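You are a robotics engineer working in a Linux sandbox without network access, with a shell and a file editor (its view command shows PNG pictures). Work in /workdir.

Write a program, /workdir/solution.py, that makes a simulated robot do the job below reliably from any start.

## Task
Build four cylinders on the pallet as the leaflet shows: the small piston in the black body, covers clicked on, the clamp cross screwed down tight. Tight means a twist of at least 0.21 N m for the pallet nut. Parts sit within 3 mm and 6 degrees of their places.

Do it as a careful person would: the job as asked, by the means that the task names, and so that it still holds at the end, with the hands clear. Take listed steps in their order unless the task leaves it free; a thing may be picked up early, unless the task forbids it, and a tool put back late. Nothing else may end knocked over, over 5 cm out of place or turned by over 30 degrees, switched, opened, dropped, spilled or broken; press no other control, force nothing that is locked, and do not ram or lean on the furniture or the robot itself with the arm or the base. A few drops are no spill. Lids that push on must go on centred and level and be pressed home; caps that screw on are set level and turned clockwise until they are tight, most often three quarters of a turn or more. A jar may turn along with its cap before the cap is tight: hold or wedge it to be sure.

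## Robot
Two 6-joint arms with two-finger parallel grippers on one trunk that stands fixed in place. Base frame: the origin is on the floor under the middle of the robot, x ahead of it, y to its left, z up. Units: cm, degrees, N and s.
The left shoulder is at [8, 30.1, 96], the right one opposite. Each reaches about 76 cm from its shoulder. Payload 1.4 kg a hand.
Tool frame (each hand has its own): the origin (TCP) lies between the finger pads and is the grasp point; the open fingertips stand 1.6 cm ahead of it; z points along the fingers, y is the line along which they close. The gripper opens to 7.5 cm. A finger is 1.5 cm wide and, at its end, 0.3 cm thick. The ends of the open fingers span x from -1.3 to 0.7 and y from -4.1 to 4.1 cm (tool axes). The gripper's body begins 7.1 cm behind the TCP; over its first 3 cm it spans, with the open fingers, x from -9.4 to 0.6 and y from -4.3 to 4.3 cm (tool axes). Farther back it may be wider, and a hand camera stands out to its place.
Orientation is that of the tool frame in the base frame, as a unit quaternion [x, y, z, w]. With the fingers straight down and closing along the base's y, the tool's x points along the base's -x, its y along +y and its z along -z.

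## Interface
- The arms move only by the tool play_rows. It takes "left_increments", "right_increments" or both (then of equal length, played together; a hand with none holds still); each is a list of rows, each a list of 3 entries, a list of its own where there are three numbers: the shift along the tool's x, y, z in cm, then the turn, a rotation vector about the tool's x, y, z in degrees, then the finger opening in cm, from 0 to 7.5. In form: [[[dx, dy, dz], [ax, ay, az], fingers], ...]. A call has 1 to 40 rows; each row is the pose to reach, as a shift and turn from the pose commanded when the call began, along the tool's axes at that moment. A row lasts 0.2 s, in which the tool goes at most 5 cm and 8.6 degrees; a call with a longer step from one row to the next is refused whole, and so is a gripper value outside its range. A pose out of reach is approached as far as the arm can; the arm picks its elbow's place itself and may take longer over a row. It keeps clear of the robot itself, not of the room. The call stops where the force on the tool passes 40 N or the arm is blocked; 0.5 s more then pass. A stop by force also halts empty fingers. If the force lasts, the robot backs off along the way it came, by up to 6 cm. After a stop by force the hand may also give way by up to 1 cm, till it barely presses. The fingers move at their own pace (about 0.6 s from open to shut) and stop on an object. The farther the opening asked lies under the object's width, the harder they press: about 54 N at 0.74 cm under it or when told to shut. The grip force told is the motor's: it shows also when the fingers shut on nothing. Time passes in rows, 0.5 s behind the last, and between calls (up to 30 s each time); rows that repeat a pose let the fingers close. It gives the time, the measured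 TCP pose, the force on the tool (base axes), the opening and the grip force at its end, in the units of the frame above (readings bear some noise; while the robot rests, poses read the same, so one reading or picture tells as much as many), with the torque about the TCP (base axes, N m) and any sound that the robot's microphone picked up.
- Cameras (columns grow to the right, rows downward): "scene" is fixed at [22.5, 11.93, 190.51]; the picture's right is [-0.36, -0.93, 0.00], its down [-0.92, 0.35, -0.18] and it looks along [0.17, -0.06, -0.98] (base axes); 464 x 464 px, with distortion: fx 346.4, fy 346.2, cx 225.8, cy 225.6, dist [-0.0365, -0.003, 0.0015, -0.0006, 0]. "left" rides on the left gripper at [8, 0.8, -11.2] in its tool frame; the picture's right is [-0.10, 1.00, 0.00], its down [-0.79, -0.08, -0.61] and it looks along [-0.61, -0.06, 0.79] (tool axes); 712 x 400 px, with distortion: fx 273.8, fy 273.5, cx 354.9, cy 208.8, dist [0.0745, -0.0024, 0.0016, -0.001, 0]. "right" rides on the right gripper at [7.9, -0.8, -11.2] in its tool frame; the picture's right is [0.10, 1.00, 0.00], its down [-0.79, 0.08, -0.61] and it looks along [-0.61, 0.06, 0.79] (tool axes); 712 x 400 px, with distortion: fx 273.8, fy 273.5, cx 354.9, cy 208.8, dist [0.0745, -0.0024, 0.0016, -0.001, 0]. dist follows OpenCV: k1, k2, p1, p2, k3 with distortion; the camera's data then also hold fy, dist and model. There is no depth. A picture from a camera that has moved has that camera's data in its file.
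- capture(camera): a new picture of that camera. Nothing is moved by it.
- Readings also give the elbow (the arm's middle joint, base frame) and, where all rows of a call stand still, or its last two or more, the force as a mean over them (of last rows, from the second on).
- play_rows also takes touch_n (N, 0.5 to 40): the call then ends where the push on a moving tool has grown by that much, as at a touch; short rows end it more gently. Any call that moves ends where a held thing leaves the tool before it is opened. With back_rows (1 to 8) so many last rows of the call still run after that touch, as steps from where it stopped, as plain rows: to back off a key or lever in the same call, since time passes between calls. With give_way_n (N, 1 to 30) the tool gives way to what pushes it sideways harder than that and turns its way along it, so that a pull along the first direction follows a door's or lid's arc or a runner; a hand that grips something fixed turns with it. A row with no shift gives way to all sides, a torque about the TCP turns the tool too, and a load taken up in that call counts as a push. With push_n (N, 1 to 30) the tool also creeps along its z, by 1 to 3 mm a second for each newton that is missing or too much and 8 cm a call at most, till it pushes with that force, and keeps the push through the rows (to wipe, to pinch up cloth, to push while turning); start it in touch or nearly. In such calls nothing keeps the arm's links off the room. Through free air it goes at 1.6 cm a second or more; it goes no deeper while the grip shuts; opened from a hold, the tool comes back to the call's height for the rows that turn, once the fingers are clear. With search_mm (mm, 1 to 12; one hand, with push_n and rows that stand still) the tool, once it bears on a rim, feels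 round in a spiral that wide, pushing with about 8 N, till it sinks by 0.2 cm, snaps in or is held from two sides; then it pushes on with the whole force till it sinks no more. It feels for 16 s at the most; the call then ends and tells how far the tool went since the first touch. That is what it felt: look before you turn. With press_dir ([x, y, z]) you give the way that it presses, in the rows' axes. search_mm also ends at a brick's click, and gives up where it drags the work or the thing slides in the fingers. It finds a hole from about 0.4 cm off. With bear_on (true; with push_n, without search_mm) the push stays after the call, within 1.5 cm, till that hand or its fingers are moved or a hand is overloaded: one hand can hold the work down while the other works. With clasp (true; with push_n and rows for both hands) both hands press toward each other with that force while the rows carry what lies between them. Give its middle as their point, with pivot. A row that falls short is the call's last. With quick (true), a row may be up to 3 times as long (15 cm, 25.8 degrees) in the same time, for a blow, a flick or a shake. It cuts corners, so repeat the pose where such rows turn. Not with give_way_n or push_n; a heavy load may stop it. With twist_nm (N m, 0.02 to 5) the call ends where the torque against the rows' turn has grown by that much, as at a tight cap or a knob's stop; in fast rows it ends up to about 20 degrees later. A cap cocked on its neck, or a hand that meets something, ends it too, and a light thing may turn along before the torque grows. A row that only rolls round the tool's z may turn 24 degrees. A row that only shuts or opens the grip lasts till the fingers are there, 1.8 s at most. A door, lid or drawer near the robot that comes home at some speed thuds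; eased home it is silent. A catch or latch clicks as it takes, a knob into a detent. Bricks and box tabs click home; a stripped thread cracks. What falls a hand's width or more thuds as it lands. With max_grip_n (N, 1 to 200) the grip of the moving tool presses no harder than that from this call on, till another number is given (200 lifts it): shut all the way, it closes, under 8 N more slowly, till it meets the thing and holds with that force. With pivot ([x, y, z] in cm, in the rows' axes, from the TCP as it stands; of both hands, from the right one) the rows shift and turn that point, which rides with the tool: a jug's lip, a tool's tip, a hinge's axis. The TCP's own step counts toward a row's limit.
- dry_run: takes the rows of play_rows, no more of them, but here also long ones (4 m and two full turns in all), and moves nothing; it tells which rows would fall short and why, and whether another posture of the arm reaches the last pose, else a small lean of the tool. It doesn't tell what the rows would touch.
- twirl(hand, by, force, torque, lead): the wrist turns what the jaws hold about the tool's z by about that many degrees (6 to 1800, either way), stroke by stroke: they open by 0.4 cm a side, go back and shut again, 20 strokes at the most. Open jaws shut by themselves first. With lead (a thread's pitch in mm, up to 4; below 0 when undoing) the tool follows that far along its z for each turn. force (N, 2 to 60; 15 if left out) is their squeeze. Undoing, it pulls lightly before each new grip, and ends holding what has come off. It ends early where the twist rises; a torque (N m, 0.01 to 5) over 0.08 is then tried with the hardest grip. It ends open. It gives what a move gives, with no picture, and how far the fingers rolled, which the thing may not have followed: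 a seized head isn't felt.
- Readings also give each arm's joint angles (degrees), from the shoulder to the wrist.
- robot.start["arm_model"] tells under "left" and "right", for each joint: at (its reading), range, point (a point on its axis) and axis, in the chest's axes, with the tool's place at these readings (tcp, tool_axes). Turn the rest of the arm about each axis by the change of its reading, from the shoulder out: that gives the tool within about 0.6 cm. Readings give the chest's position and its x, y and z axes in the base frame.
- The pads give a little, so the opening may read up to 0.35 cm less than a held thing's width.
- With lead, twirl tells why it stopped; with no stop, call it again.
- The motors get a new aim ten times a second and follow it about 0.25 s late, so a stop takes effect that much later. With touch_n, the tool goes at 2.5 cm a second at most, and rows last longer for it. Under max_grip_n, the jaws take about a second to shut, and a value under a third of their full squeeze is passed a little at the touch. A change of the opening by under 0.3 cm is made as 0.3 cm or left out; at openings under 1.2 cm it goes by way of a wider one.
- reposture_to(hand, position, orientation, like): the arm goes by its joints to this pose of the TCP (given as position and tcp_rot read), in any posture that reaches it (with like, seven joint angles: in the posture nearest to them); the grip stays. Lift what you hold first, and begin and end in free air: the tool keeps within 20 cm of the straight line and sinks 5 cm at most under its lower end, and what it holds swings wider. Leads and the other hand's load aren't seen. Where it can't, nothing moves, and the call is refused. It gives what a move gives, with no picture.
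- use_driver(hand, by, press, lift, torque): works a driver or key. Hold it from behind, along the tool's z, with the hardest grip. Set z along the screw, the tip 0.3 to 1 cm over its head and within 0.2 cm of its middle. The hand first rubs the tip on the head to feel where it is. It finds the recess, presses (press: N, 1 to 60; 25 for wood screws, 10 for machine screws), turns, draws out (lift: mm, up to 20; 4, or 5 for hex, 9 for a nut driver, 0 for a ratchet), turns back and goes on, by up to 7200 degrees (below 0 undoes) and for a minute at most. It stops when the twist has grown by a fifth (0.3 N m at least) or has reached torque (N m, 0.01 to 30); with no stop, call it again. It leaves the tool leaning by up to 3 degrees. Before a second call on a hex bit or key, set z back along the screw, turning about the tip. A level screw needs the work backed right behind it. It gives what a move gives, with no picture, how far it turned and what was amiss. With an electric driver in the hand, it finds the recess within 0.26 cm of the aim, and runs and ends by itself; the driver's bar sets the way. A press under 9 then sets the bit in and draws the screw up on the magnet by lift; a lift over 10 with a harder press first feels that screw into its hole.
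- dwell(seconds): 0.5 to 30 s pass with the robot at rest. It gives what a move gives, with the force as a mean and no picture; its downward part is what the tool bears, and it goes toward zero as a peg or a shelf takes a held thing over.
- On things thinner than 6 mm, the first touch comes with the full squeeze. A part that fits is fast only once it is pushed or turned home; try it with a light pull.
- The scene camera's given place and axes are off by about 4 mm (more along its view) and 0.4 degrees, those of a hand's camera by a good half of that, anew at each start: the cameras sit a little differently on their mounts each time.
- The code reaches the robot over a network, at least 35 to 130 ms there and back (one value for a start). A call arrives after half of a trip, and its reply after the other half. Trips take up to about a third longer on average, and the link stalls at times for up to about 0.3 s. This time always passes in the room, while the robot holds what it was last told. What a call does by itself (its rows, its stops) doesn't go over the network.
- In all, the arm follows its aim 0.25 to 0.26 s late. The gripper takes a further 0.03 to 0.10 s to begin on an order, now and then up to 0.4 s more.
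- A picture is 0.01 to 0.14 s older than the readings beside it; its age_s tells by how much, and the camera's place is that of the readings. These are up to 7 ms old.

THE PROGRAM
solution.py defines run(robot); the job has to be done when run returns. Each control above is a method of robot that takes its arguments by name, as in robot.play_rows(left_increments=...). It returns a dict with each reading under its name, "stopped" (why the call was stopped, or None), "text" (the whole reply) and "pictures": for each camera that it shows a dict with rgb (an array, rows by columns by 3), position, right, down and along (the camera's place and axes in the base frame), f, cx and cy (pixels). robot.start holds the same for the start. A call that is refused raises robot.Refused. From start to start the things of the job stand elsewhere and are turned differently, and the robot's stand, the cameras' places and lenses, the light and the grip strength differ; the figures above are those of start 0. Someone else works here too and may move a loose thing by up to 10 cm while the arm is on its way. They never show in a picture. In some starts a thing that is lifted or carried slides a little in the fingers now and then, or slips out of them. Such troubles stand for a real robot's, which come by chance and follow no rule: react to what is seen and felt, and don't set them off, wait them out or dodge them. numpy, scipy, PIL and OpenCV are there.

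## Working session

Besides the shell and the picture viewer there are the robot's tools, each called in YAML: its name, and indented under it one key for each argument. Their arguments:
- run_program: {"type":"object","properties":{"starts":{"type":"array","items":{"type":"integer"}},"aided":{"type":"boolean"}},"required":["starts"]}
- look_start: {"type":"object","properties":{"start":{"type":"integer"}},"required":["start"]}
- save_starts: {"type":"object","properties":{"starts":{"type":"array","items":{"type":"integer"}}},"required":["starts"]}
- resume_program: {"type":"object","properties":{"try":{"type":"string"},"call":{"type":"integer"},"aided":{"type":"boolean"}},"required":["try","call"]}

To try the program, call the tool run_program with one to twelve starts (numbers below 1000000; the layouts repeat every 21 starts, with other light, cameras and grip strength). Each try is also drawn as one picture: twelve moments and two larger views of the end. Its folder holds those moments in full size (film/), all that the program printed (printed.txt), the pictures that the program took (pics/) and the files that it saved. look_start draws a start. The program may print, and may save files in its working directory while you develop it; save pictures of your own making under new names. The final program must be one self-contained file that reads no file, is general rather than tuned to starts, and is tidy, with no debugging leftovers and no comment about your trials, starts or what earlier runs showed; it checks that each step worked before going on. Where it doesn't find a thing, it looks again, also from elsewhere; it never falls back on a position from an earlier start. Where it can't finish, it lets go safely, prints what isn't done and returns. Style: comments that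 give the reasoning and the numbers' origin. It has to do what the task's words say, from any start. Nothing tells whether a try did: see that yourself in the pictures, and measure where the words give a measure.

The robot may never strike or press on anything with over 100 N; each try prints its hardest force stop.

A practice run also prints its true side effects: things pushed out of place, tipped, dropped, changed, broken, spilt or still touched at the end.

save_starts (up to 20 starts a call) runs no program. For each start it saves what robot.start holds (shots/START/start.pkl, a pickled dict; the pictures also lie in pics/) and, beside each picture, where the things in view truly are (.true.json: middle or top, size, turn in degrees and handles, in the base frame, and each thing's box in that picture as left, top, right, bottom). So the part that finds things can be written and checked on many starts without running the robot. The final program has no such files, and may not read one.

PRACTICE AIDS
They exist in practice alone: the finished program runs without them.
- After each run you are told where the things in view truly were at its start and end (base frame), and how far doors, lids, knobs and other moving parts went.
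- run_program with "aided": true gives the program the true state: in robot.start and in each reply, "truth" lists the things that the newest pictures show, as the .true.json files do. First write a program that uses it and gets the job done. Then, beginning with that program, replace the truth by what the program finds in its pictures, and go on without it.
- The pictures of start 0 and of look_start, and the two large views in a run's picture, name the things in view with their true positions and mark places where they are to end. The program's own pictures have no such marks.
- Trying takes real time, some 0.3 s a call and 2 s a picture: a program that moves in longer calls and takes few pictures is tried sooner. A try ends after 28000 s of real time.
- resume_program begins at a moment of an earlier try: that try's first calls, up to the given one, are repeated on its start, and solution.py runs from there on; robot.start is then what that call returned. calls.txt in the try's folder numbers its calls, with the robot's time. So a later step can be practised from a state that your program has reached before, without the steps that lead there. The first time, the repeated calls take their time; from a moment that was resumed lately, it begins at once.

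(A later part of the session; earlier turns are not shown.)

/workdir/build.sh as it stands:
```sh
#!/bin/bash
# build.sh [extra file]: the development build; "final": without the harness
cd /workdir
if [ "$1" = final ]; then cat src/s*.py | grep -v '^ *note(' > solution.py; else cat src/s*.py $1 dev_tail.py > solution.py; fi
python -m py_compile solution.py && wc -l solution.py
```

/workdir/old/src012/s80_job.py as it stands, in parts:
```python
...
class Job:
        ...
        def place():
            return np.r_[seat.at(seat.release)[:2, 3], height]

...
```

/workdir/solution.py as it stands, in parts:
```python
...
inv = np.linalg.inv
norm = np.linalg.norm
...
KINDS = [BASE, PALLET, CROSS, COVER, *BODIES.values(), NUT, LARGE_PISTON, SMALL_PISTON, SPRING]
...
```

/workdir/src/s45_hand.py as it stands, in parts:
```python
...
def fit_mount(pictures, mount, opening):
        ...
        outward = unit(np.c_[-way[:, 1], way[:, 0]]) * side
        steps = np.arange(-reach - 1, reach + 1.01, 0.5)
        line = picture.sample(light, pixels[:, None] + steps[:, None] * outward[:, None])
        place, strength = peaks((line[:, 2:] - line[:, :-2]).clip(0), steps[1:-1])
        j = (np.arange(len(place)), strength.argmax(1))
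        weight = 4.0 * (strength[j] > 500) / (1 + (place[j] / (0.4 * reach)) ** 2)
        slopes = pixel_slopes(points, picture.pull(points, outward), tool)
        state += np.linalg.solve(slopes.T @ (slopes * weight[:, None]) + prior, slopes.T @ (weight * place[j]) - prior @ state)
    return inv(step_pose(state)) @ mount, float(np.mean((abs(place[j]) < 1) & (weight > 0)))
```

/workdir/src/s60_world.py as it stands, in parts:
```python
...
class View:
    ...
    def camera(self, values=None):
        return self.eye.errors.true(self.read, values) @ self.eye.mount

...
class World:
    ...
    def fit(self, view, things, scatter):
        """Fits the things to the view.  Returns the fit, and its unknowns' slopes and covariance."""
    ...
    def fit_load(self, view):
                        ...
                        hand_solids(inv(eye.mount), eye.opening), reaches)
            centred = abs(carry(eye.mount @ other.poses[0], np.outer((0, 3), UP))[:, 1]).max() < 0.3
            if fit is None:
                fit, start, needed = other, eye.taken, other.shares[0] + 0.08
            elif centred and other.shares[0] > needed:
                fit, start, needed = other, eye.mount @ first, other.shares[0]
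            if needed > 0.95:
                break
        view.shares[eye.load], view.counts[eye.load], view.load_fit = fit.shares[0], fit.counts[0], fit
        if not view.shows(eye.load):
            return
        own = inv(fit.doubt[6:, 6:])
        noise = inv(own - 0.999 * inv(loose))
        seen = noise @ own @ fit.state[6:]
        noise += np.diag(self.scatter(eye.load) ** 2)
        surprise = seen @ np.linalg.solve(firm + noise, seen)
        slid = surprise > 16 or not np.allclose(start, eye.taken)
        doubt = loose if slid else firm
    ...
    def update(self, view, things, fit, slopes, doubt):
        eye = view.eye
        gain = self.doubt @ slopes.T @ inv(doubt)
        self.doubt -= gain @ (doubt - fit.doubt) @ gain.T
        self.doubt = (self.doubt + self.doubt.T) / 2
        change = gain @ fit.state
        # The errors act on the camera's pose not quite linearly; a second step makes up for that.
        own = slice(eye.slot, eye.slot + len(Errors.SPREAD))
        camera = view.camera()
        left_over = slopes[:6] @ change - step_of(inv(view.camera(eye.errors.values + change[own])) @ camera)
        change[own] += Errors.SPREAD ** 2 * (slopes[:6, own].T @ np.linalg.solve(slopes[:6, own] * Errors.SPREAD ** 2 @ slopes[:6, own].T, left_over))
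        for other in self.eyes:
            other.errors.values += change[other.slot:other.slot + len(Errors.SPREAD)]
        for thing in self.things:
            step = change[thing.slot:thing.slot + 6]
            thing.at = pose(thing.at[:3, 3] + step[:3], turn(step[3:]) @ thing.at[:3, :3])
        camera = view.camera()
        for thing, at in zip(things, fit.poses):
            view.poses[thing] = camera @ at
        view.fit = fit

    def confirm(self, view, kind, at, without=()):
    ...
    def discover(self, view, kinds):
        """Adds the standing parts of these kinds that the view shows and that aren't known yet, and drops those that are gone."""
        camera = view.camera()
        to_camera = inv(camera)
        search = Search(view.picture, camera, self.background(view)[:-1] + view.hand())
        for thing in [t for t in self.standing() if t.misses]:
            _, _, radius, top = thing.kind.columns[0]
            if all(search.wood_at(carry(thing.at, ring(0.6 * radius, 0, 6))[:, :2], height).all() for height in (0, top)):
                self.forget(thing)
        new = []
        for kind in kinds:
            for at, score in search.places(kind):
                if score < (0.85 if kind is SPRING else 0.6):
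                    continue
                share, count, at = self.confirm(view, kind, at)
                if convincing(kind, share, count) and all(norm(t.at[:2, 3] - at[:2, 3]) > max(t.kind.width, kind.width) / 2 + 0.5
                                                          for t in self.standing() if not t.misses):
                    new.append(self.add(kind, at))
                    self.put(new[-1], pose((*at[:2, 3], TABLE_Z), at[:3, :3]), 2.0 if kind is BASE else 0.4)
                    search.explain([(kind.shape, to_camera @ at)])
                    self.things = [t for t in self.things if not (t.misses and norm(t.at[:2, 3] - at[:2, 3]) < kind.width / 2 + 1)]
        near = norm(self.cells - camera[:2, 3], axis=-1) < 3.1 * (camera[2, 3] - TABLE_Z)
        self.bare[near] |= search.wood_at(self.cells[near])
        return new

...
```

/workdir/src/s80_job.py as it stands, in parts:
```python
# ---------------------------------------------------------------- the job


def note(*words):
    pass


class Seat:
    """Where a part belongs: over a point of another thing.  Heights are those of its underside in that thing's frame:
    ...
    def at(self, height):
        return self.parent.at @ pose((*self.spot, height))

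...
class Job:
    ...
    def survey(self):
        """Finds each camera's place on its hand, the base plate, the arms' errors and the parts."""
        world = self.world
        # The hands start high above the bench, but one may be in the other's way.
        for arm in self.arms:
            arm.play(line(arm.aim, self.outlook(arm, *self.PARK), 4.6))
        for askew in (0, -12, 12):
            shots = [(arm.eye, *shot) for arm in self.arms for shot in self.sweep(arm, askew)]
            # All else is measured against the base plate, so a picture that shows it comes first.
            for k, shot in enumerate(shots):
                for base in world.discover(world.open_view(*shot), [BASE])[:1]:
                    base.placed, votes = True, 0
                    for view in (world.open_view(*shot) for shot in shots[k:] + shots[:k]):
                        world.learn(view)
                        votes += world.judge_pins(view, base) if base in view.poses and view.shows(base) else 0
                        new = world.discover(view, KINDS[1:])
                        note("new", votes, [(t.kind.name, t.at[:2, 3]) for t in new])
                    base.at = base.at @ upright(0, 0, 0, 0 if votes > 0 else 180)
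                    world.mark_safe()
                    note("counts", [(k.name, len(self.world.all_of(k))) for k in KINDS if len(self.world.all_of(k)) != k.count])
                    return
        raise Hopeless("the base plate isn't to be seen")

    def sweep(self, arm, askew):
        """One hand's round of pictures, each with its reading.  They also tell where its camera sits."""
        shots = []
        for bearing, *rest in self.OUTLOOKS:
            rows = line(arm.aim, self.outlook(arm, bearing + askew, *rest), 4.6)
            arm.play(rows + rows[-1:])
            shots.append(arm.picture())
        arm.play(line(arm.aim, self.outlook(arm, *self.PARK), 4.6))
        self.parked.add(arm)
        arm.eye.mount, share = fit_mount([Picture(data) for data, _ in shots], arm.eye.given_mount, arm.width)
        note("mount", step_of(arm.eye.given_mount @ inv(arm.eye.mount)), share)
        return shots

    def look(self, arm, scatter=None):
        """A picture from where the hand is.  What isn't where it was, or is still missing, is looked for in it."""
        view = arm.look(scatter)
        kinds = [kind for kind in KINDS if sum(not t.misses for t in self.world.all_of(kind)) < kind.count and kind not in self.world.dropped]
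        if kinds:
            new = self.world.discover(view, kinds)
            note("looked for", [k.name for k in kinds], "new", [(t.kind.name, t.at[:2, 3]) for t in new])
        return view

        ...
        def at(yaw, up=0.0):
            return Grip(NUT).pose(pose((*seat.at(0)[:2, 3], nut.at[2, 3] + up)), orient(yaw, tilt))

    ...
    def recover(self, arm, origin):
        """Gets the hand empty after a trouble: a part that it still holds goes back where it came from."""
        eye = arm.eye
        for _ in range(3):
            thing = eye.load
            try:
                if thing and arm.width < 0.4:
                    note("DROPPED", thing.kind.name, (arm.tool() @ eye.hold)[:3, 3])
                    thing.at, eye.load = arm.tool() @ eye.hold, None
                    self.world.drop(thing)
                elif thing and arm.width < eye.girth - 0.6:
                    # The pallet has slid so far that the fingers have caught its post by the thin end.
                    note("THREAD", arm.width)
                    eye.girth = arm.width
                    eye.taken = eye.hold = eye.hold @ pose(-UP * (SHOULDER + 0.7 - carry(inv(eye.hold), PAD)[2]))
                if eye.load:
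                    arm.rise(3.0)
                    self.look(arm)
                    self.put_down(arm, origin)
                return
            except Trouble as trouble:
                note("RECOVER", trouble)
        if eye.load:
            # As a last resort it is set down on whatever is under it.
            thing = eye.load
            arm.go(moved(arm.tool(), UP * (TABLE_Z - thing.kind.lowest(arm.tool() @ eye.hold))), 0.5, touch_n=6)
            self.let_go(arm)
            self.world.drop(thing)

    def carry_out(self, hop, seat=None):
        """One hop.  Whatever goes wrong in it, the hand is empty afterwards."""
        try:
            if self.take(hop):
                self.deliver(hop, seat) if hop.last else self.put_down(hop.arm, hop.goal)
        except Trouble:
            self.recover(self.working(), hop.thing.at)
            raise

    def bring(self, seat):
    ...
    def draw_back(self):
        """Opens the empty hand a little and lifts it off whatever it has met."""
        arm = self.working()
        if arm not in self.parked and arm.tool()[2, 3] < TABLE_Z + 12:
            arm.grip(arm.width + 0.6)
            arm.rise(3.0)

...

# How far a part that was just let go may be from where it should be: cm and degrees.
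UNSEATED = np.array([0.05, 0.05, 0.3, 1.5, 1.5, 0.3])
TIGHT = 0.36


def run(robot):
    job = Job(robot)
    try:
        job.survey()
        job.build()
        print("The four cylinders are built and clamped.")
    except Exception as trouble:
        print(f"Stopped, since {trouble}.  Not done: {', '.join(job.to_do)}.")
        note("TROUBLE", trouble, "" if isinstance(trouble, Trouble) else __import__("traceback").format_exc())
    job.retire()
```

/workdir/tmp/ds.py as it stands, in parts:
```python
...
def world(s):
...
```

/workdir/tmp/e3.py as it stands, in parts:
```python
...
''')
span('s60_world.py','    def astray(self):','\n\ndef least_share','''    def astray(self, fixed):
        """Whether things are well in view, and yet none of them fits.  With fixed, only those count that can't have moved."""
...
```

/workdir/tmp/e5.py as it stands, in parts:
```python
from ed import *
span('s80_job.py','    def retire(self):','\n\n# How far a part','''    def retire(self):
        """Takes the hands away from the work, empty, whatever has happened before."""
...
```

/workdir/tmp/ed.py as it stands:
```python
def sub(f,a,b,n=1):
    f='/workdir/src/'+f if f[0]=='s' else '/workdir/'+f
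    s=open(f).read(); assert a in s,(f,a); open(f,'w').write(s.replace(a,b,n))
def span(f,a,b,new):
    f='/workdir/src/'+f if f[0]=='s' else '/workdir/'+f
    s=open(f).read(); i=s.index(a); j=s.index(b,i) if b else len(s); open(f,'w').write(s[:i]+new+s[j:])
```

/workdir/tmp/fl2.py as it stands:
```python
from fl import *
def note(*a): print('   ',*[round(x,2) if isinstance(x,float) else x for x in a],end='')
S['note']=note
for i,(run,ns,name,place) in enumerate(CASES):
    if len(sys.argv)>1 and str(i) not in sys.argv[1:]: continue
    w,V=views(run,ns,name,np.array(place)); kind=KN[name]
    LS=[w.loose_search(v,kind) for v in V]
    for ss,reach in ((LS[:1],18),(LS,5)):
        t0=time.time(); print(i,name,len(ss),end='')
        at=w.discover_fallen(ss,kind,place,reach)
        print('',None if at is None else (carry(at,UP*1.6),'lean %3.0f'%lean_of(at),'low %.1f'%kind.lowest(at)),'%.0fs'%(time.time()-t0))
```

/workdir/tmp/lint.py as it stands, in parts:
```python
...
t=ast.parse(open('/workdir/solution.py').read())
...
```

View /workdir/tmp/a.png

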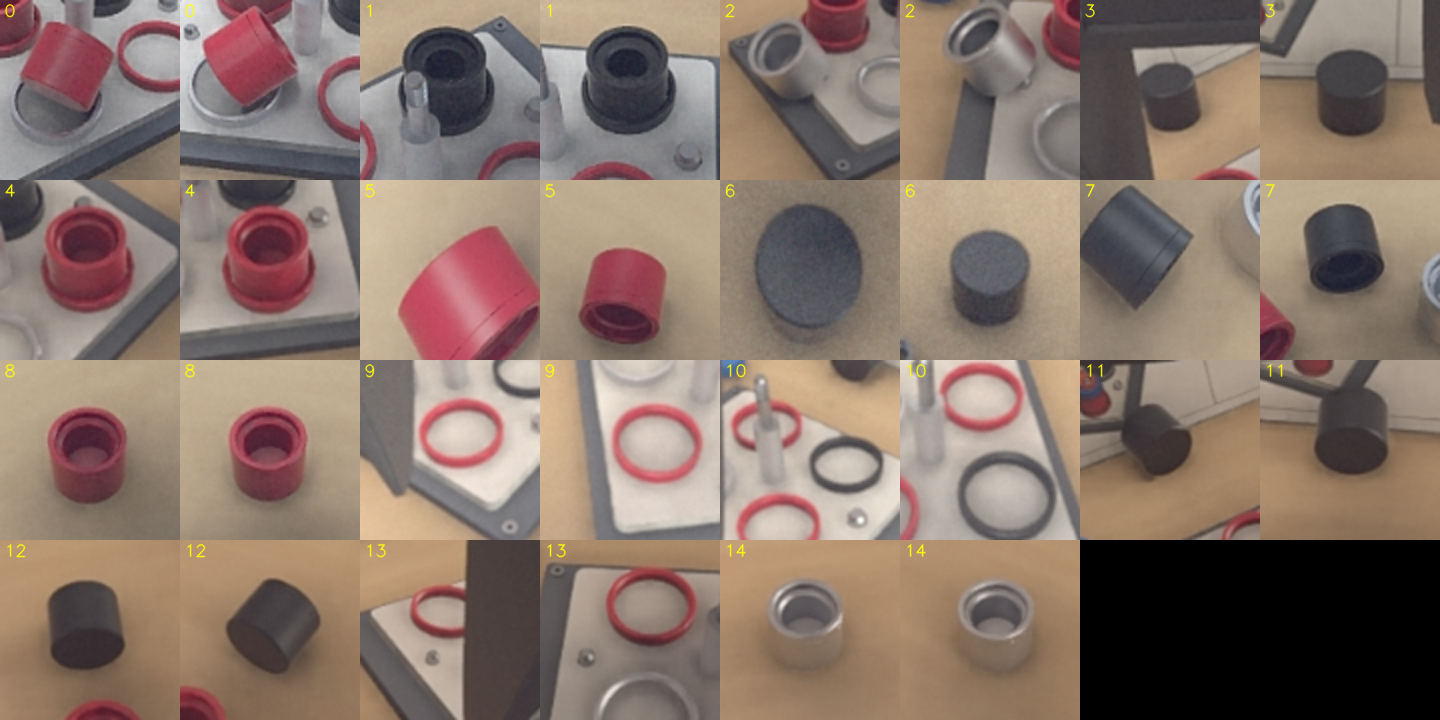

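```bash
cd /workdir/tmp; grep -n "def src" -A8 ../dev.py; timeout 500 python fl2.py 9 10 13
```

```text
49:def src(ns=None,upto=99):
50-    ns={} if ns is None else ns
51-    for f in sorted(glob.glob('/workdir/src/s*.py')):
52-        if int(f.split('/')[-1][1:3])<=upto: exec(compile(open(f).read(),f,'exec'),ns)
53-    return ns
54-def drawfit(fit,im=None,s=1,pic=None):
55-    e=fit.edges; pic=pic or e.picture
56-    im=(255*(pic.raw/255.)**0.75).astype(np.uint8) if im is None else im
57-    if s!=1 and im.shape[0]==pic.raw.shape[0]: im=cv2.resize(im,None,fx=s,fy=s,interpolation=cv2.INTER_CUBIC)
9 black body 1 None 0s
9 black body 2 None 0s
10 black body 1 None 0s
10 black body 2 None 0s
13 black body 1        loose 18 0.97 58.0 23.5 (array([40.67, 19.16, 75.59]), 'lean   0', 'low 74.0') 3s
13 black body 2 None 0s
```

```bash
cd /workdir; cp -r src old/src_ctx10; cat tmp/ed.py; cat tmp/lint.py; for w in 120 130 140; do cat src/s*.py | grep -v '^ *note(' | awk -v w=$w 'length>w' | wc -l; done; python -m black --version; python -c "import yapf"; python -c "import autopep8"; python --version
```

```text
def sub(f,a,b,n=1):
    f='/workdir/src/'+f if f[0]=='s' else '/workdir/'+f
    s=open(f).read(); assert a in s,(f,a); open(f,'w').write(s.replace(a,b,n))
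def span(f,a,b,new):
    f='/workdir/src/'+f if f[0]=='s' else '/workdir/'+f
    s=open(f).read(); i=s.index(a); j=s.index(b,i) if b else len(s); open(f,'w').write(s[:i]+new+s[j:])
import ast,builtins,sys
t=ast.parse(open('/workdir/solution.py').read())
top=set(dir(builtins))
for n in ast.walk(t):
    if isinstance(n,(ast.FunctionDef,ast.ClassDef)): top.add(n.name)
    elif isinstance(n,ast.Name) and isinstance(n.ctx,ast.Store): top.add(n.id)
    elif isinstance(n,ast.arg): top.add(n.arg)
    elif isinstance(n,(ast.Import,ast.ImportFrom)): top|={(a.asname or a.name).split('.')[0] for a in n.names}
    elif isinstance(n,ast.ExceptHandler) and n.name: top.add(n.name)
print('undefined',{n.id for n in ast.walk(t) if isinstance(n,ast.Name) and n.id not in top})
used={n.id for n in ast.walk(t) if isinstance(n,ast.Name) and isinstance(n.ctx,ast.Load)}|{n.attr for n in ast.walk(t) if isinstance(n,ast.Attribute) and isinstance(n.ctx,ast.Load)}
print('unused',{n.name for n in ast.walk(t) if isinstance(n,(ast.FunctionDef,ast.ClassDef)) and n.name not in used and n.name[0]!='_'}|{n.id for n in ast.walk(t) if isinstance(n,ast.Name) and n.id not in used and n.id!='_'}|{n.attr for n in ast.walk(t) if isinstance(n,ast.Attribute) and n.attr not in used})
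122
36
9
Python 3.13.15
python3.13: No module named black
Traceback (most recent call last):
  File "<string>", line 1, in <module>
    import yapf
ModuleNotFoundError: No module named 'yapf'
Traceback (most recent call last):
  File "<string>", line 1, in <module>
    import autopep8
ModuleNotFoundError: No module named 'autopep8'
```

```bash
cd /workdir/tmp; cat > e1.py <<'EOF'
from ed import *
sub('s80_job.py','''# ---------------------------------------------------------------- the job


def note(*words):
    pass

''','''# ---------------------------------------------------------------- the job

# How far a part that was just let go may be from where it should be: cm and degrees.
UNSEATED = np.array([0.05, 0.05, 0.3, 1.5, 1.5, 0.3])
# The twist (N m) to read beyond the idle one.  The task asks for 0.21; the joints' friction may feign 0.1 more.
TIGHT = 0.36

''')
span('s80_job.py','# How far a part that was just let go may be from where it should be: cm and degrees.\nUNSEATED = np.array([0.05, 0.05, 0.3, 1.5, 1.5, 0.3])\nTIGHT','def run(robot)','')
sub('s80_job.py','''                        new = world.discover(view, KINDS[1:])
                        note("new", votes, [(t.kind.name, t.at[:2, 3]) for t in new])
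''','''                        world.discover(view, KINDS[1:])
''')
sub('s80_job.py','''            new = self.world.discover(view, kinds)
            note("looked for", [k.name for k in kinds], "new", [(t.kind.name, t.at[:2, 3]) for t in new])
''','''            self.world.discover(view, kinds)
''')
sub('s80_job.py','arm.eye.mount, share = fit_mount','arm.eye.mount = fit_mount')
sub('s80_job.py','inv(arm.eye.mount)), share)','inv(arm.eye.mount)))')
sub('s45_hand.py',', float(np.mean((abs(place[j]) < 1) & (weight > 0)))','')
sub('s60_world.py','''        view.shares[eye.load], view.counts[eye.load], view.load_fit = fit.shares[0], fit.counts[0], fit
''','''        view.shares[eye.load], view.counts[eye.load] = fit.shares[0], fit.counts[0]
        view.load_fit = fit  # dev
''')
sub('s60_world.py','        view.fit = fit\n','        view.fit = fit  # dev\n')
sub('s60_world.py','''        near = norm(self.cells - camera[:2, 3], axis=-1)''','''        note("looked for", [k.name for k in kinds] if len(kinds) < 9 else "all", "new", [(t.kind.name, t.at[:2, 3]) for t in new])
        near = norm(self.cells - camera[:2, 3], axis=-1)''')
sub('build.sh',"grep -v '^ *note('","grep -v -e '^ *note(' -e '# dev$'")
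sub('dev.py',"    ns={} if ns is None else ns\n","    ns={} if ns is None else ns\n    ns.setdefault('note',lambda *a: None)\n")
EOF
python e1.py; cd ..; ./build.sh final; python tmp/lint.py; ./build.sh; cp solution.py runs/sol023.py
```

```text
2666 solution.py
Sorry: IndentationError: expected an indented block after 'except' statement on line 2449 (solution.py, line 2450)Traceback (most recent call last):
  File "/workdir/tmp/lint.py", line 2, in <module>
    t=ast.parse(open('/workdir/solution.py').read())
    return compile(source, filename, mode, flags,
                   _feature_version=feature_version, optimize=optimize)
  File "<unknown>", line 2450
    if eye.load:
IndentationError: expected an indented block after 'except' statement on line 2449
```

```bash
cd /workdir/tmp; cat > e1.py <<'EOF'
from ed import *
sub('s80_job.py','''            except Trouble as trouble:
                note("RECOVER", trouble)
''','''            except Trouble:
                note("RECOVER", __import__("sys").exception())
                continue
''')
sub('s80_job.py','''            except Trouble as trouble:
                note("FAILURE", trouble)
                self.draw_back()
''','''            except Trouble:
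                note("FAILURE", __import__("sys").exception())
                self.draw_back()
''')
EOF
python e1.py; cd ..; ./build.sh final; python tmp/lint.py; ./build.sh; cp solution.py runs/sol023.py
```

```text
2548 solution.py
undefined set()
unused {'run'}
2667 solution.py
```

run_program:
  starts: [68,69,70,71,72,73,74,75,76,77,78,79]
  aided: true

```text
start 68: the program ran to its end; ended at 333 s after 303 calls; force stops 0; side effects: none; picture: runs/023_start68/film.png
truly, at the start (base frame, cm): cylinder pallet middle [62.8, 30.2, 78.0], turned -93.0 degrees; cylinder body middle [43.0, 9.0, 75.6], turned -168.0 degrees; large piston middle [80.3, -23.0, 76.3], turned 167.0 degrees; return spring middle [51.4, -11.7, 74.8], turned 166.0 degrees; cylinder body middle [44.0, 41.7, 75.6], turned 100.0 degrees; small piston middle [41.5, -33.7, 76.3], turned -50.0 degrees; return spring middle [49.6, -38.1, 74.8], turned -84.0 degrees; cylinder body middle [49.0, 31.3, 75.6], turned -161.0 degrees; large piston middle [49.1, -32.0, 76.3], turned -17.0 degrees; return spring middle [37.4, 16.5, 74.8], turned -87.0 degrees; cylinder body middle [42.7, 49.7, 75.6], turned 81.0 degrees; large piston middle [36.8, -19.8, 76.3], turned -5.0 degrees; return spring middle [59.5, -30.0, 74.8], turned 145.0 degrees; clamp cross middle [63.8, -15.3, 75.1], turned 96.0 degrees; cylinder cover middle [43.1, 18.9, 74.7], turned -4.0 degrees; cylinder cover middle [34.8, 21.3, 74.7], turned 10.0 degrees
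truly, at the end (base frame, cm): cylinder pallet middle [56.6, 7.0, 79.0], turned -90.0 degrees; cylinder body middle [53.2, 3.5, 77.4], turned -177.0 degrees; large piston middle [84.1, -21.4, 74.9], turned 94.0 degrees; return spring middle [51.4, -11.7, 74.8], turned 166.0 degrees; cylinder body middle [60.0, 3.5, 77.4], turned 46.0 degrees; small piston middle [60.0, 3.5, 78.5], turned -15.0 degrees; return spring middle [49.6, -38.1, 74.8], turned -84.0 degrees; cylinder body middle [53.2, 10.4, 77.4], turned 174.0 degrees; large piston middle [53.2, 3.5, 78.5], turned 18.0 degrees; cylinder body middle [60.0, 10.3, 77.4], turned -24.0 degrees; large piston middle [60.0, 10.3, 78.5], turned 35.0 degrees; return spring middle [59.5, -30.0, 74.8], turned 145.0 degrees; clamp cross middle [63.8, -15.3, 75.1], turned 96.0 degrees; cylinder cover middle [43.1, 18.9, 74.7], turned -4.0 degrees; cylinder cover middle [34.8, 21.3, 74.7], turned 10.0 degrees; cylinder cover middle [40.9, 2.9, 74.7], turned 90.0 degrees
Stopped, since no large piston is within reach.  Not done: the pistons, the springs, the covers clicked on, the clamp cross, the nut screwed tight.
real 431 cpu 51

start 69: the program ran to its end; ended at 941 s after 786 calls; force stops 0; side effects: none; picture: runs/023_start69/film.png
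truly, at the start (base frame, cm): cylinder pallet middle [67.1, 43.3, 78.0], turned 161.0 degrees; cylinder body middle [37.6, 55.0, 75.6], turned -166.0 degrees; large piston middle [47.7, -2.9, 76.3], turned -51.0 degrees; return spring middle [34.7, 16.7, 74.8], turned 40.0 degrees; cylinder body middle [68.8, 21.6, 75.6], turned 153.0 degrees; small piston middle [40.6, 4.4, 76.3], turned 150.0 degrees; return spring middle [39.0, -19.7, 74.8], turned -147.0 degrees; cylinder body middle [48.9, 30.0, 75.6], turned 13.0 degrees; large piston middle [34.7, -22.3, 76.3], turned 171.0 degrees; return spring middle [45.5, -11.6, 74.8], turned 48.0 degrees; cylinder body middle [42.6, 29.3, 75.6], turned -94.0 degrees; large piston middle [33.9, -6.1, 76.3], turned 109.0 degrees; return spring middle [35.1, 3.1, 74.8], turned -85.0 degrees; clamp cross middle [58.0, -7.4, 75.1], turned 124.0 degrees; cylinder cover middle [34.1, 21.9, 74.7], turned 91.0 degrees; cylinder cover middle [42.3, 10.3, 74.7], turned -84.0 degrees
truly, at the end (base frame, cm): cylinder pallet middle [56.5, 12.0, 79.0], turned -90.0 degrees; cylinder body middle [53.0, 8.6, 77.4], turned 154.0 degrees; large piston middle [59.9, 15.4, 78.5], turned -26.0 degrees; cylinder body middle [59.8, 8.6, 77.4], turned 122.0 degrees; large piston middle [53.1, 8.6, 78.5], turned -149.0 degrees; cylinder body middle [59.9, 15.3, 77.4], turned -80.0 degrees; large piston middle [53.1, 15.3, 78.5], turned 144.0 degrees; clamp cross middle [56.5, 12.0, 81.1], turned 179.0 degrees; cylinder cover middle [53.1, 15.3, 79.2], turned 85.0 degrees; cylinder cover middle [59.9, 15.3, 79.2], turned -50.0 degrees; cylinder cover middle [59.8, 8.6, 79.2], turned -79.0 degrees; cylinder cover middle [53.0, 8.6,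 79.2], turned 178.0 degrees; pallet nut middle [56.5, 12.0, 83.5], turned -16.0 degrees; yellow patch lead middle [39.0, 73.0, 74.3]; green patch lead middle [47.2, 73.0, 74.3]; green patch lead middle [55.4, 73.0, 74.3]
The four cylinders are built and clamped.
real 1389 cpu 101

start 70: the program ran to its end; ended at 874 s after 673 calls; force stops 0; side effects: none; picture: runs/023_start70/film.png
truly, at the start (base frame, cm): cylinder pallet middle [56.5, 42.2, 78.0], turned -127.0 degrees; cylinder body middle [31.7, 29.3, 75.6], turned 3.0 degrees; large piston middle [59.5, 18.9, 76.3], turned 126.0 degrees; return spring middle [34.1, -29.1, 74.8], turned 52.0 degrees; cylinder body middle [34.4, 2.1, 75.6], turned -156.0 degrees; small piston middle [35.7, -22.1, 76.3], turned -52.0 degrees; return spring middle [38.7, 10.2, 74.8], turned 67.0 degrees; cylinder body middle [40.7, 34.7, 75.6], turned -87.0 degrees; large piston middle [38.9, -6.4, 76.3], turned 121.0 degrees; return spring middle [51.5, -24.9, 74.8], turned -20.0 degrees; cylinder body middle [42.9, 23.3, 75.6], turned -78.0 degrees; large piston middle [49.1, -17.6, 76.3], turned 101.0 degrees; return spring middle [29.2, -17.3, 74.8], turned 170.0 degrees; clamp cross middle [58.7, -12.2, 75.1], turned 164.0 degrees; cylinder cover middle [42.0, 45.9, 74.7], turned -47.0 degrees; cylinder cover middle [29.9, 22.8, 74.7], turned 149.0 degrees
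truly, at the end (base frame, cm): cylinder pallet middle [51.5, 7.0, 79.0], turned -90.0 degrees; cylinder body middle [48.1, 3.6, 77.4], turned 37.0 degrees; large piston middle [48.2, 10.3, 78.5], turned 111.0 degrees; cylinder body middle [55.0, 3.6, 77.4], turned -156.0 degrees; cylinder body middle [48.2, 10.4, 77.4], turned -123.0 degrees; large piston middle [55.0, 10.3, 78.5], turned 150.0 degrees; cylinder body middle [55.0, 10.3, 77.4], turned -49.0 degrees; large piston middle [48.1, 3.6, 78.5], turned 126.0 degrees; clamp cross middle [51.5, 7.0, 81.1], turned 180.0 degrees; cylinder cover middle [55.0, 10.3, 79.2], turned -73.0 degrees; cylinder cover middle [48.2, 10.4, 79.2], turned 160.0 degrees; cylinder cover middle [55.0, 3.6, 79.2], turned 4.0 degrees; cylinder cover middle [48.1, 3.6, 79.2], turned -40.0 degrees; pallet nut middle [51.5, 7.0, 83.5], turned -12.0 degrees; yellow patch lead middle [34.0, 68.0, 74.3]; green patch lead middle [42.2, 68.0, 74.3]
The four cylinders are built and clamped.
real 1226 cpu 88

start 71: the program ran to its end; ended at 936 s after 716 calls; force stops 0; side effects: none; picture: runs/023_start71/film.png
truly, at the start (base frame, cm): cylinder pallet middle [54.5, 32.7, 78.0], turned -105.0 degrees; cylinder body middle [30.9, 44.7, 75.6], turned 163.0 degrees; large piston middle [39.4, -37.0, 76.3], turned -146.0 degrees; return spring middle [28.2, -15.9, 74.8], turned -2.0 degrees; cylinder body middle [35.5, 35.2, 75.6], turned -165.0 degrees; small piston middle [41.9, -5.5, 76.3], turned 43.0 degrees; return spring middle [65.3, -27.9, 74.8], turned 154.0 degrees; cylinder body middle [37.4, 48.2, 75.6], turned 105.0 degrees; large piston middle [60.8, -7.0, 76.3], turned 20.0 degrees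; return spring middle [33.9, -4.4, 74.8], turned -34.0 degrees; cylinder body middle [34.8, 1.4, 75.6], turned -79.0 degrees; large piston middle [39.4, -28.1, 76.3], turned 31.0 degrees; return spring middle [27.6, -9.2, 74.8], turned 107.0 degrees; clamp cross middle [55.1, -17.0, 75.1], turned 95.0 degrees; cylinder cover middle [30.3, 18.5, 74.7], turned 136.0 degrees; cylinder cover middle [36.9, -13.2, 74.7], turned -103.0 degrees
truly, at the end (base frame, cm): cylinder pallet middle [51.5, 7.0, 79.0], turned -90.0 degrees; cylinder body middle [48.1, 3.7, 77.4], turned 113.0 degrees; large piston middle [48.2, 10.5, 78.5], turned -90.0 degrees; cylinder body middle [54.9, 3.6, 77.4], turned 155.0 degrees; small piston middle [54.9, 3.6, 78.5], turned 57.0 degrees; cylinder body middle [48.2, 10.5, 77.4], turned 49.0 degrees; large piston middle [48.1, 3.7, 78.5], turned 35.0 degrees; cylinder body middle [55.0, 10.4, 77.4], turned -15.0 degrees; large piston middle [55.0, 10.4, 78.5], turned 70.0 degrees; clamp cross middle [51.5, 7.0, 81.1], turned 90.0 degrees; cylinder cover middle [48.1, 3.7, 79.2], turned 110.0 degrees; cylinder cover middle [55.0, 10.4, 79.2], turned -46.0 degrees; cylinder cover middle [48.2, 10.5, 79.2], turned -149.0 degrees; cylinder cover middle [54.9, 3.6, 79.2], turned 8.0 degrees; pallet nut middle [51.5, 7.0, 83.5], turned 94.0 degrees; yellow patch lead middle [34.0, 68.0, 74.3]
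The four cylinders are built and clamped.
real 1290 cpu 84

start 72: the program ran to its end; ended at 1085 s after 746 calls; force stops 0; side effects: none; picture: runs/023_start72/film.png
truly, at the start (base frame, cm): cylinder pallet middle [58.7, 32.4, 78.0], turned -105.0 degrees; cylinder body middle [46.5, 32.3, 75.6], turned 9.0 degrees; large piston middle [67.4, -8.0, 76.3], turned 90.0 degrees; return spring middle [51.4, -23.0, 74.8], turned -9.0 degrees; cylinder body middle [44.5, 2.1, 75.6], turned -87.0 degrees; small piston middle [34.8, -40.8, 76.3], turned -67.0 degrees; return spring middle [56.9, -39.8, 74.8], turned -92.0 degrees; cylinder body middle [63.2, 16.7, 75.6], turned 27.0 degrees; large piston middle [39.0, -10.9, 76.3], turned 128.0 degrees; return spring middle [38.6, -24.8, 74.8], turned 60.0 degrees; cylinder body middle [69.6, 0.0, 75.6], turned 175.0 degrees; large piston middle [36.6, -34.5, 76.3], turned 157.0 degrees; return spring middle [34.1, -26.1, 74.8], turned -163.0 degrees; clamp cross middle [63.3, -24.6, 75.1], turned 173.0 degrees; cylinder cover middle [34.7, 5.8, 74.7], turned 31.0 degrees; cylinder cover middle [45.2, 9.6, 74.7], turned 36.0 degrees
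truly, at the end (base frame, cm): cylinder pallet middle [56.5, -3.0, 79.0], turned -90.0 degrees; cylinder body middle [53.1, -6.3, 77.4], turned -1.0 degrees; cylinder body middle [59.9, -6.4, 77.4], turned -52.0 degrees; small piston middle [59.9, -6.4, 78.5], turned -23.0 degrees; cylinder body middle [53.1, 0.5, 77.4], turned 11.0 degrees; cylinder body middle [59.9, 0.4, 77.4], turned 138.0 degrees; large piston middle [53.1, -6.3, 78.5], turned -168.0 degrees; clamp cross middle [56.5, -3.0, 81.1], turned 179.0 degrees; cylinder cover middle [59.9, 0.4, 79.2], turned 11.0 degrees; cylinder cover middle [59.9, -6.4, 79.2], turned 31.0 degrees; cylinder cover middle [53.1, 0.5, 79.2], turned 61.0 degrees; cylinder cover middle [53.1, -6.3, 79.2], turned 17.0 degrees; pallet nut middle [56.5, -3.0, 83.5], turned 143.0 degrees; yellow patch lead middle [39.0, 58.0, 74.3]; green patch lead middle [47.2, 58.0, 74.3]; green patch lead middle [55.4, 58.0, 74.3]
The four cylinders are built and clamped.
real 1524 cpu 116

start 73: the program ran to its end; ended at 1088 s after 718 calls; force stops 0; side effects: none; picture: runs/023_start73/film.png
truly, at the start (base frame, cm): cylinder pallet middle [70.5, 33.0, 78.0], turned -17.0 degrees; cylinder body middle [34.4, 8.7, 75.6], turned -46.0 degrees; large piston middle [67.0, -1.0, 76.3], turned 6.0 degrees; return spring middle [63.9, -36.5, 74.8], turned -4.0 degrees; cylinder body middle [42.8, -2.0, 75.6], turned 53.0 degrees; small piston middle [50.3, -20.0, 76.3], turned 29.0 degrees; return spring middle [48.7, -36.0, 74.8], turned 88.0 degrees; cylinder body middle [37.1, 21.1, 75.6], turned -83.0 degrees; large piston middle [39.9, -38.5, 76.3], turned -34.0 degrees; return spring middle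 [31.5, -11.7, 74.8], turned 162.0 degrees; cylinder body middle [60.9, 18.6, 75.6], turned -39.0 degrees; large piston middle [48.5, -42.5, 76.3], turned 25.0 degrees; return spring middle [38.0, -22.1, 74.8], turned -165.0 degrees; clamp cross middle [62.3, -23.4, 75.1], turned -63.0 degrees; cylinder cover middle [53.6, 21.4, 74.7], turned 101.0 degrees; cylinder cover middle [36.5, -29.1, 74.7], turned 59.0 degrees
truly, at the end (base frame, cm): cylinder pallet middle [56.5, -3.0, 79.0], turned -90.0 degrees; cylinder body middle [59.8, 0.4, 77.4], turned -85.0 degrees; large piston middle [52.6, -6.2, 80.5], turned 34.0 degrees; return spring middle [63.9, -36.5, 74.8], turned -4.0 degrees; cylinder body middle [59.8, -6.4, 77.4], turned 87.0 degrees; small piston middle [59.8, -6.4, 78.5], turned 46.0 degrees; return spring middle [48.7, -36.0, 74.8], turned 88.0 degrees; cylinder body middle [53.1, 0.4, 77.4], turned -98.0 degrees; large piston middle [59.8, 0.4, 78.5], turned 25.0 degrees; return spring middle [31.5, -11.7, 74.8], turned 162.0 degrees; cylinder body middle [53.1, -6.4, 77.4], turned -20.0 degrees; large piston middle [52.2, -6.1, 78.8], turned 149.0 degrees; return spring middle [38.0, -22.1, 74.8], turned -165.0 degrees; clamp cross middle [62.3, -23.4, 75.1], turned -63.0 degrees; cylinder cover middle [36.5, -29.1, 74.7], turned 59.0 degrees; cylinder cover middle [64.2, 11.1, 74.7], turned 37.0 degrees
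Stopped, since no large piston is within reach.  Not done: the pistons, the springs, the covers clicked on, the clamp cross, the nut screwed tight.
real 1633 cpu 336

start 74: the program ran to its end; ended at 1543 s after 1148 calls; force stops 0; side effects: none; picture: runs/023_start74/film.png
truly, at the start (base frame, cm): cylinder pallet middle [56.7, 20.2, 78.0], turned -85.0 degrees; cylinder body middle [58.8, 34.7, 75.6], turned 11.0 degrees; large piston middle [57.3, 8.7, 76.3], turned -3.0 degrees; return spring middle [37.9, -47.9, 74.8], turned 140.0 degrees; cylinder body middle [37.1, 0.2, 75.6], turned 163.0 degrees; small piston middle [44.9, -34.9, 76.3], turned 90.0 degrees; return spring middle [65.1, 1.4, 74.8], turned -42.0 degrees; cylinder body middle [32.6, 13.4, 75.6], turned -37.0 degrees; large piston middle [39.7, -43.2, 76.3], turned 124.0 degrees; return spring middle [33.4, -18.4, 74.8], turned 95.0 degrees; cylinder body middle [43.0, 31.5, 75.6], turned 122.0 degrees; large piston middle [42.4, 12.3, 76.3], turned 34.0 degrees; return spring middle [56.8, -43.3, 74.8], turned -118.0 degrees; clamp cross middle [57.6, -22.0, 75.1], turned 88.0 degrees; cylinder cover middle [34.5, -8.4, 74.7], turned 129.0 degrees; cylinder cover middle [34.1, 27.5, 74.7], turned 170.0 degrees
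truly, at the end (base frame, cm): cylinder pallet middle [51.5, -3.0, 79.0], turned -90.0 degrees; cylinder body middle [54.9, 0.3, 77.4], turned -78.0 degrees; large piston middle [57.3, 8.7, 76.3], turned -3.0 degrees; return spring middle [37.9, -47.9, 74.8], turned 140.0 degrees; cylinder body middle [54.8, -6.5, 77.4], turned 99.0 degrees; small piston middle [54.5, -6.8, 78.6], turned 124.0 degrees; return spring middle [65.1, 1.4, 74.8], turned -42.0 degrees; cylinder body middle [48.0, 0.4, 77.4], turned -42.0 degrees; large piston middle [39.7, -43.2, 76.3], turned 124.0 degrees; return spring middle [33.4, -18.4, 74.8], turned 95.0 degrees; cylinder body middle [48.0, -6.4, 77.4], turned 118.0 degrees; large piston middle [54.9, 0.3, 78.5], turned 30.0 degrees; return spring middle [56.8, -43.3, 74.8], turned -118.0 degrees; clamp cross middle [57.6, -22.0, 75.1], turned 88.0 degrees; cylinder cover middle [34.5, -8.4, 74.7], turned 129.0 degrees; cylinder cover middle [34.1, 27.5, 74.7], turned 170.0 degrees
Stopped, since the small piston doesn't stay in its place.  Not done: the pistons, the springs, the covers clicked on, the clamp cross, the nut screwed tight.
real 1972 cpu 446

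start 75: the program ran to its end; ended at 944 s after 676 calls; force stops 0; side effects: none; picture: runs/023_start75/film.png
truly, at the start (base frame, cm): cylinder pallet middle [55.6, 41.3, 78.0], turned 94.0 degrees; cylinder body middle [50.7, 24.0, 75.6], turned -106.0 degrees; large piston middle [62.7, 0.5, 76.3], turned 15.0 degrees; return spring middle [39.1, 4.9, 74.8], turned 24.0 degrees; cylinder body middle [31.4, 4.9, 75.6], turned 62.0 degrees; small piston middle [31.8, -21.3, 76.3], turned 170.0 degrees; return spring middle [41.3, -42.3, 74.8], turned 157.0 degrees; cylinder body middle [33.8, 48.2, 75.6], turned 4.0 degrees; large piston middle [64.8, -24.3, 76.3], turned -19.0 degrees; return spring middle [45.4, -11.6, 74.8], turned -176.0 degrees; cylinder body middle [62.9, 9.8, 75.6], turned -175.0 degrees; large piston middle [42.4, -33.1, 76.3], turned -97.0 degrees; return spring middle [30.8, -13.9, 74.8], turned 107.0 degrees; clamp cross middle [54.6, -16.2, 75.1], turned 21.0 degrees; cylinder cover middle [38.9, 10.6, 74.7], turned 63.0 degrees; cylinder cover middle [31.7, -4.4, 74.7], turned 25.0 degrees
truly, at the end (base frame, cm): cylinder pallet middle [51.5, 2.0, 79.0], turned -90.0 degrees; cylinder body middle [54.9, 5.3, 77.4], turned -76.0 degrees; large piston middle [48.1, 5.4, 78.5], turned 11.0 degrees; cylinder body middle [54.8, -1.5, 77.4], turned 84.0 degrees; cylinder body middle [48.1, 5.4, 77.4], turned -62.0 degrees; large piston middle [48.0, -1.4, 78.5], turned 10.0 degrees; cylinder body middle [48.0, -1.4, 77.4], turned -150.0 degrees; large piston middle [54.9, 5.3, 78.5], turned -53.0 degrees; clamp cross middle [51.5, 1.9, 81.1], turned -1.0 degrees; cylinder cover middle [48.0, -1.4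, 79.2], turned 48.0 degrees; cylinder cover middle [54.9, 5.3, 79.2], turned 89.0 degrees; cylinder cover middle [48.1, 5.4, 79.2], turned 133.0 degrees; cylinder cover middle [54.8, -1.5, 79.2], turned -2.0 degrees; pallet nut middle [51.5, 2.0, 83.5], turned -100.0 degrees; yellow patch lead middle [34.0, 63.0, 74.3]; green patch lead middle [42.2, 63.0, 74.3]
The four cylinders are built and clamped.
real 1288 cpu 88

start 76: the program ran to its end; ended at 1006 s after 797 calls; force stops 0; side effects: none; picture: runs/023_start76/film.png
truly, at the start (base frame, cm): cylinder pallet middle [52.6, 34.4, 78.0], turned 154.0 degrees; cylinder body middle [29.2, 36.2, 75.6], turned -128.0 degrees; large piston middle [32.3, -33.3, 76.3], turned -7.0 degrees; return spring middle [57.4, -40.3, 74.8], turned -80.0 degrees; cylinder body middle [58.0, 7.2, 75.6], turned -97.0 degrees; small piston middle [41.1, -17.1, 76.3], turned -144.0 degrees; return spring middle [24.3, -12.2, 74.8], turned 124.0 degrees; cylinder body middle [35.8, 43.7, 75.6], turned 138.0 degrees; large piston middle [32.0, -3.1, 76.3], turned 159.0 degrees; return spring middle [29.7, -17.3, 74.8], turned -139.0 degrees; cylinder body middle [37.6, 23.9, 75.6], turned -60.0 degrees; large piston middle [29.2, -23.9, 76.3], turned 3.0 degrees; return spring middle [33.7, 8.2, 74.8], turned -161.0 degrees; clamp cross middle [55.5, -27.5, 75.1], turned -107.0 degrees; cylinder cover middle [22.2, 15.2, 74.7], turned -70.0 degrees; cylinder cover middle [52.9, -14.4, 74.7], turned -93.0 degrees
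truly, at the end (base frame, cm): cylinder pallet middle [46.5, 2.0, 79.0], turned -90.0 degrees; cylinder body middle [49.9, 5.3, 77.4], turned -179.0 degrees; large piston middle [43.1, -1.4, 78.5], turned 37.0 degrees; cylinder body middle [49.9, -1.4, 77.4], turned -113.0 degrees; small piston middle [49.9, -1.4, 78.5], turned -130.0 degrees; cylinder body middle [43.2, 5.3, 77.4], turned 77.0 degrees; large piston middle [49.9, 5.3, 78.5], turned 178.0 degrees; cylinder body middle [43.1, -1.4, 77.4], turned -82.0 degrees; large piston middle [43.2, 5.3, 78.5], turned 23.0 degrees; clamp cross middle [46.5, 2.0, 81.1], turned -91.0 degrees; cylinder cover middle [43.2, 5.3, 79.2], turned 148.0 degrees; cylinder cover middle [49.9, 5.3, 79.2], turned -74.0 degrees; cylinder cover middle [43.1, -1.4, 79.2], turned -24.0 degrees; cylinder cover middle [49.9, -1.4, 79.2], turned -142.0 degrees; pallet nut middle [46.5, 2.0, 83.5], turned 32.0 degrees; green patch lead middle [37.2, 63.0, 74.3]
The four cylinders are built and clamped.
real 1445 cpu 103

start 77: the program ran to its end; ended at 943 s after 739 calls; force stops 0; side effects: none; picture: runs/023_start77/film.png
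truly, at the start (base frame, cm): cylinder pallet middle [48.0, 26.4, 78.0], turned 177.0 degrees; cylinder body middle [35.4, 38.8, 75.6], turned -7.0 degrees; large piston middle [34.7, 2.0, 76.3], turned 49.0 degrees; return spring middle [33.1, 13.2, 74.8], turned 65.0 degrees; cylinder body middle [29.4, 19.5, 75.6], turned -89.0 degrees; small piston middle [39.9, -35.6, 76.3], turned 67.0 degrees; return spring middle [52.7, -29.8, 74.8], turned 50.0 degrees; cylinder body middle [48.8, 44.5, 75.6], turned -147.0 degrees; large piston middle [27.9, -11.9, 76.3], turned -136.0 degrees; return spring middle [31.5, -7.2, 74.8], turned -176.0 degrees; cylinder body middle [37.9, 52.4, 75.6], turned 36.0 degrees; large piston middle [48.1, -23.6, 76.3], turned -37.0 degrees; return spring middle [43.9, -30.1, 74.8], turned -42.0 degrees; clamp cross middle [40.5, -12.2, 75.1], turned -163.0 degrees; cylinder cover middle [58.6, 8.6, 74.7], turned 102.0 degrees; cylinder cover middle [31.4, 31.6, 74.7], turned 43.0 degrees
truly, at the end (base frame, cm): cylinder pallet middle [46.5, 7.0, 79.0], turned -90.0 degrees; cylinder body middle [43.1, 3.6, 77.4], turned -20.0 degrees; large piston middle [49.9, 10.3, 78.5], turned 71.0 degrees; cylinder body middle [49.9, 3.5, 77.4], turned -73.0 degrees; small piston middle [49.9, 3.5, 78.5], turned 119.0 degrees; cylinder body middle [43.2, 10.4, 77.4], turned 165.0 degrees; large piston middle [43.1, 3.6, 78.5], turned -105.0 degrees; cylinder body middle [49.9, 10.3, 77.4], turned 11.0 degrees; large piston middle [43.2, 10.4, 78.5], turned 5.0 degrees; clamp cross middle [46.5, 7.0, 81.1], turned 179.0 degrees; cylinder cover middle [49.9, 3.5, 79.2], turned 93.0 degrees; cylinder cover middle [43.1, 3.6, 79.2], turned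 75.0 degrees; cylinder cover middle [43.2, 10.4, 79.2], turned 173.0 degrees; cylinder cover middle [49.9, 10.3, 79.2], turned 73.0 degrees; pallet nut middle [46.5, 7.0, 83.5], turned -114.0 degrees; green patch lead middle [37.2, 68.0, 74.3]
The four cylinders are built and clamped.
real 1368 cpu 108

start 78: the program ran to its end; ended at 915 s after 675 calls; force stops 0; side effects: none; picture: runs/023_start78/film.png
truly, at the start (base frame, cm): cylinder pallet middle [54.1, 40.7, 78.0], turned -2.0 degrees; cylinder body middle [54.0, 25.5, 75.6], turned 136.0 degrees; large piston middle [65.6, 4.5, 76.3], turned 27.0 degrees; return spring middle [48.7, -35.7, 74.8], turned 11.0 degrees; cylinder body middle [33.6, 14.5, 75.6], turned 177.0 degrees; small piston middle [37.3, -7.8, 76.3], turned -154.0 degrees; return spring middle [32.6, -10.2, 74.8], turned 62.0 degrees; cylinder body middle [38.2, 33.2, 75.6], turned -121.0 degrees; large piston middle [55.3, -31.6, 76.3], turned -94.0 degrees; return spring middle [29.7, -41.4, 74.8], turned 141.0 degrees; cylinder body middle [37.7, 8.0, 75.6], turned -32.0 degrees; large piston middle [41.0, -15.6, 76.3], turned 57.0 degrees; return spring middle [50.5, -22.6, 74.8], turned -139.0 degrees; clamp cross middle [75.5, -25.6, 75.1], turned -52.0 degrees; cylinder cover middle [30.8, -22.0, 74.7], turned -105.0 degrees; cylinder cover middle [38.0, -2.3, 74.7], turned -69.0 degrees
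truly, at the end (base frame, cm): cylinder pallet middle [51.5, 2.0, 79.0], turned -90.0 degrees; cylinder body middle [48.0, -1.3, 77.4], turned 141.0 degrees; large piston middle [48.2, 5.4, 78.5], turned 21.0 degrees; cylinder body middle [54.9, -1.4, 77.4], turned -159.0 degrees; cylinder body middle [48.2, 5.4, 77.4], turned -157.0 degrees; large piston middle [48.0, -1.3, 78.5], turned -59.0 degrees; cylinder body middle [55.0, 5.4, 77.4], turned -81.0 degrees; large piston middle [55.0, 5.4, 78.5], turned 80.0 degrees; clamp cross middle [51.5, 2.0, 81.1], turned -1.0 degrees; cylinder cover middle [48.2, 5.4, 79.2], turned -71.0 degrees; cylinder cover middle [55.0, 5.4, 79.2], turned -20.0 degrees; cylinder cover middle [54.9, -1.4, 79.2], turned -108.0 degrees; cylinder cover middle [48.0, -1.3, 79.2], turned -73.0 degrees; pallet nut middle [51.5, 2.0, 83.5], turned -56.0 degrees; yellow patch lead middle [34.0, 63.0, 74.3]; yellow plug middle [32.0, 74.0, 74.7], turned 157.0 degrees
The four cylinders are built and clamped.
real 1253 cpu 80

start 79: the program ran to its end; ended at 961 s after 713 calls; force stops 0; side effects: none; picture: runs/023_start79/film.png
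truly, at the start (base frame, cm): cylinder pallet middle [51.7, 25.1, 78.0], turned -99.0 degrees; cylinder body middle [39.3, 20.8, 75.6], turned -152.0 degrees; large piston middle [51.1, -17.9, 76.3], turned 37.0 degrees; return spring middle [32.8, -10.0, 74.8], turned -23.0 degrees; cylinder body middle [64.3, -3.6, 75.6], turned -168.0 degrees; small piston middle [63.6, -16.0, 76.3], turned 96.0 degrees; return spring middle [53.3, -29.3, 74.8], turned 74.0 degrees; cylinder body middle [32.3, 34.6, 75.6], turned 11.0 degrees; large piston middle [37.0, -39.6, 76.3], turned 112.0 degrees; return spring middle [64.1, -9.4, 74.8], turned -170.0 degrees; cylinder body middle [40.4, 10.9, 75.6], turned -37.0 degrees; large piston middle [70.1, -29.7, 76.3], turned -141.0 degrees; return spring middle [29.5, -26.2, 74.8], turned 111.0 degrees; clamp cross middle [59.5, -39.7, 75.1], turned 148.0 degrees; cylinder cover middle [60.3, 9.9, 74.7], turned -55.0 degrees; cylinder cover middle [37.8, 2.6, 74.7], turned 100.0 degrees
truly, at the end (base frame, cm): cylinder pallet middle [51.5, -3.0, 79.0], turned -90.0 degrees; cylinder body middle [48.1, -6.4, 77.4], turned -165.0 degrees; large piston middle [54.9, 0.3, 78.5], turned 52.0 degrees; cylinder body middle [54.9, -6.5, 77.4], turned -115.0 degrees; small piston middle [54.9, -6.5, 78.5], turned 101.0 degrees; cylinder body middle [48.2, 0.4, 77.4], turned -34.0 degrees; large piston middle [48.2, 0.4, 78.5], turned 166.0 degrees; cylinder body middle [55.0, 0.3, 77.4], turned -86.0 degrees; large piston middle [48.1, -6.4, 78.5], turned -110.0 degrees; clamp cross middle [51.5, -3.0, 81.1], turned 179.0 degrees; cylinder cover middle [48.1, -6.4, 79.2], turned -105.0 degrees; cylinder cover middle [55.0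, 0.3, 79.2], turned 84.0 degrees; cylinder cover middle [54.9, -6.5, 79.2], turned 31.0 degrees; cylinder cover middle [48.2, 0.4, 79.2], turned 55.0 degrees; pallet nut middle [51.5, -3.0, 83.5], turned -151.0 degrees; yellow patch lead middle [34.0, 58.0, 74.3]
The four cylinders are built and clamped.
real 1341 cpu 86
```

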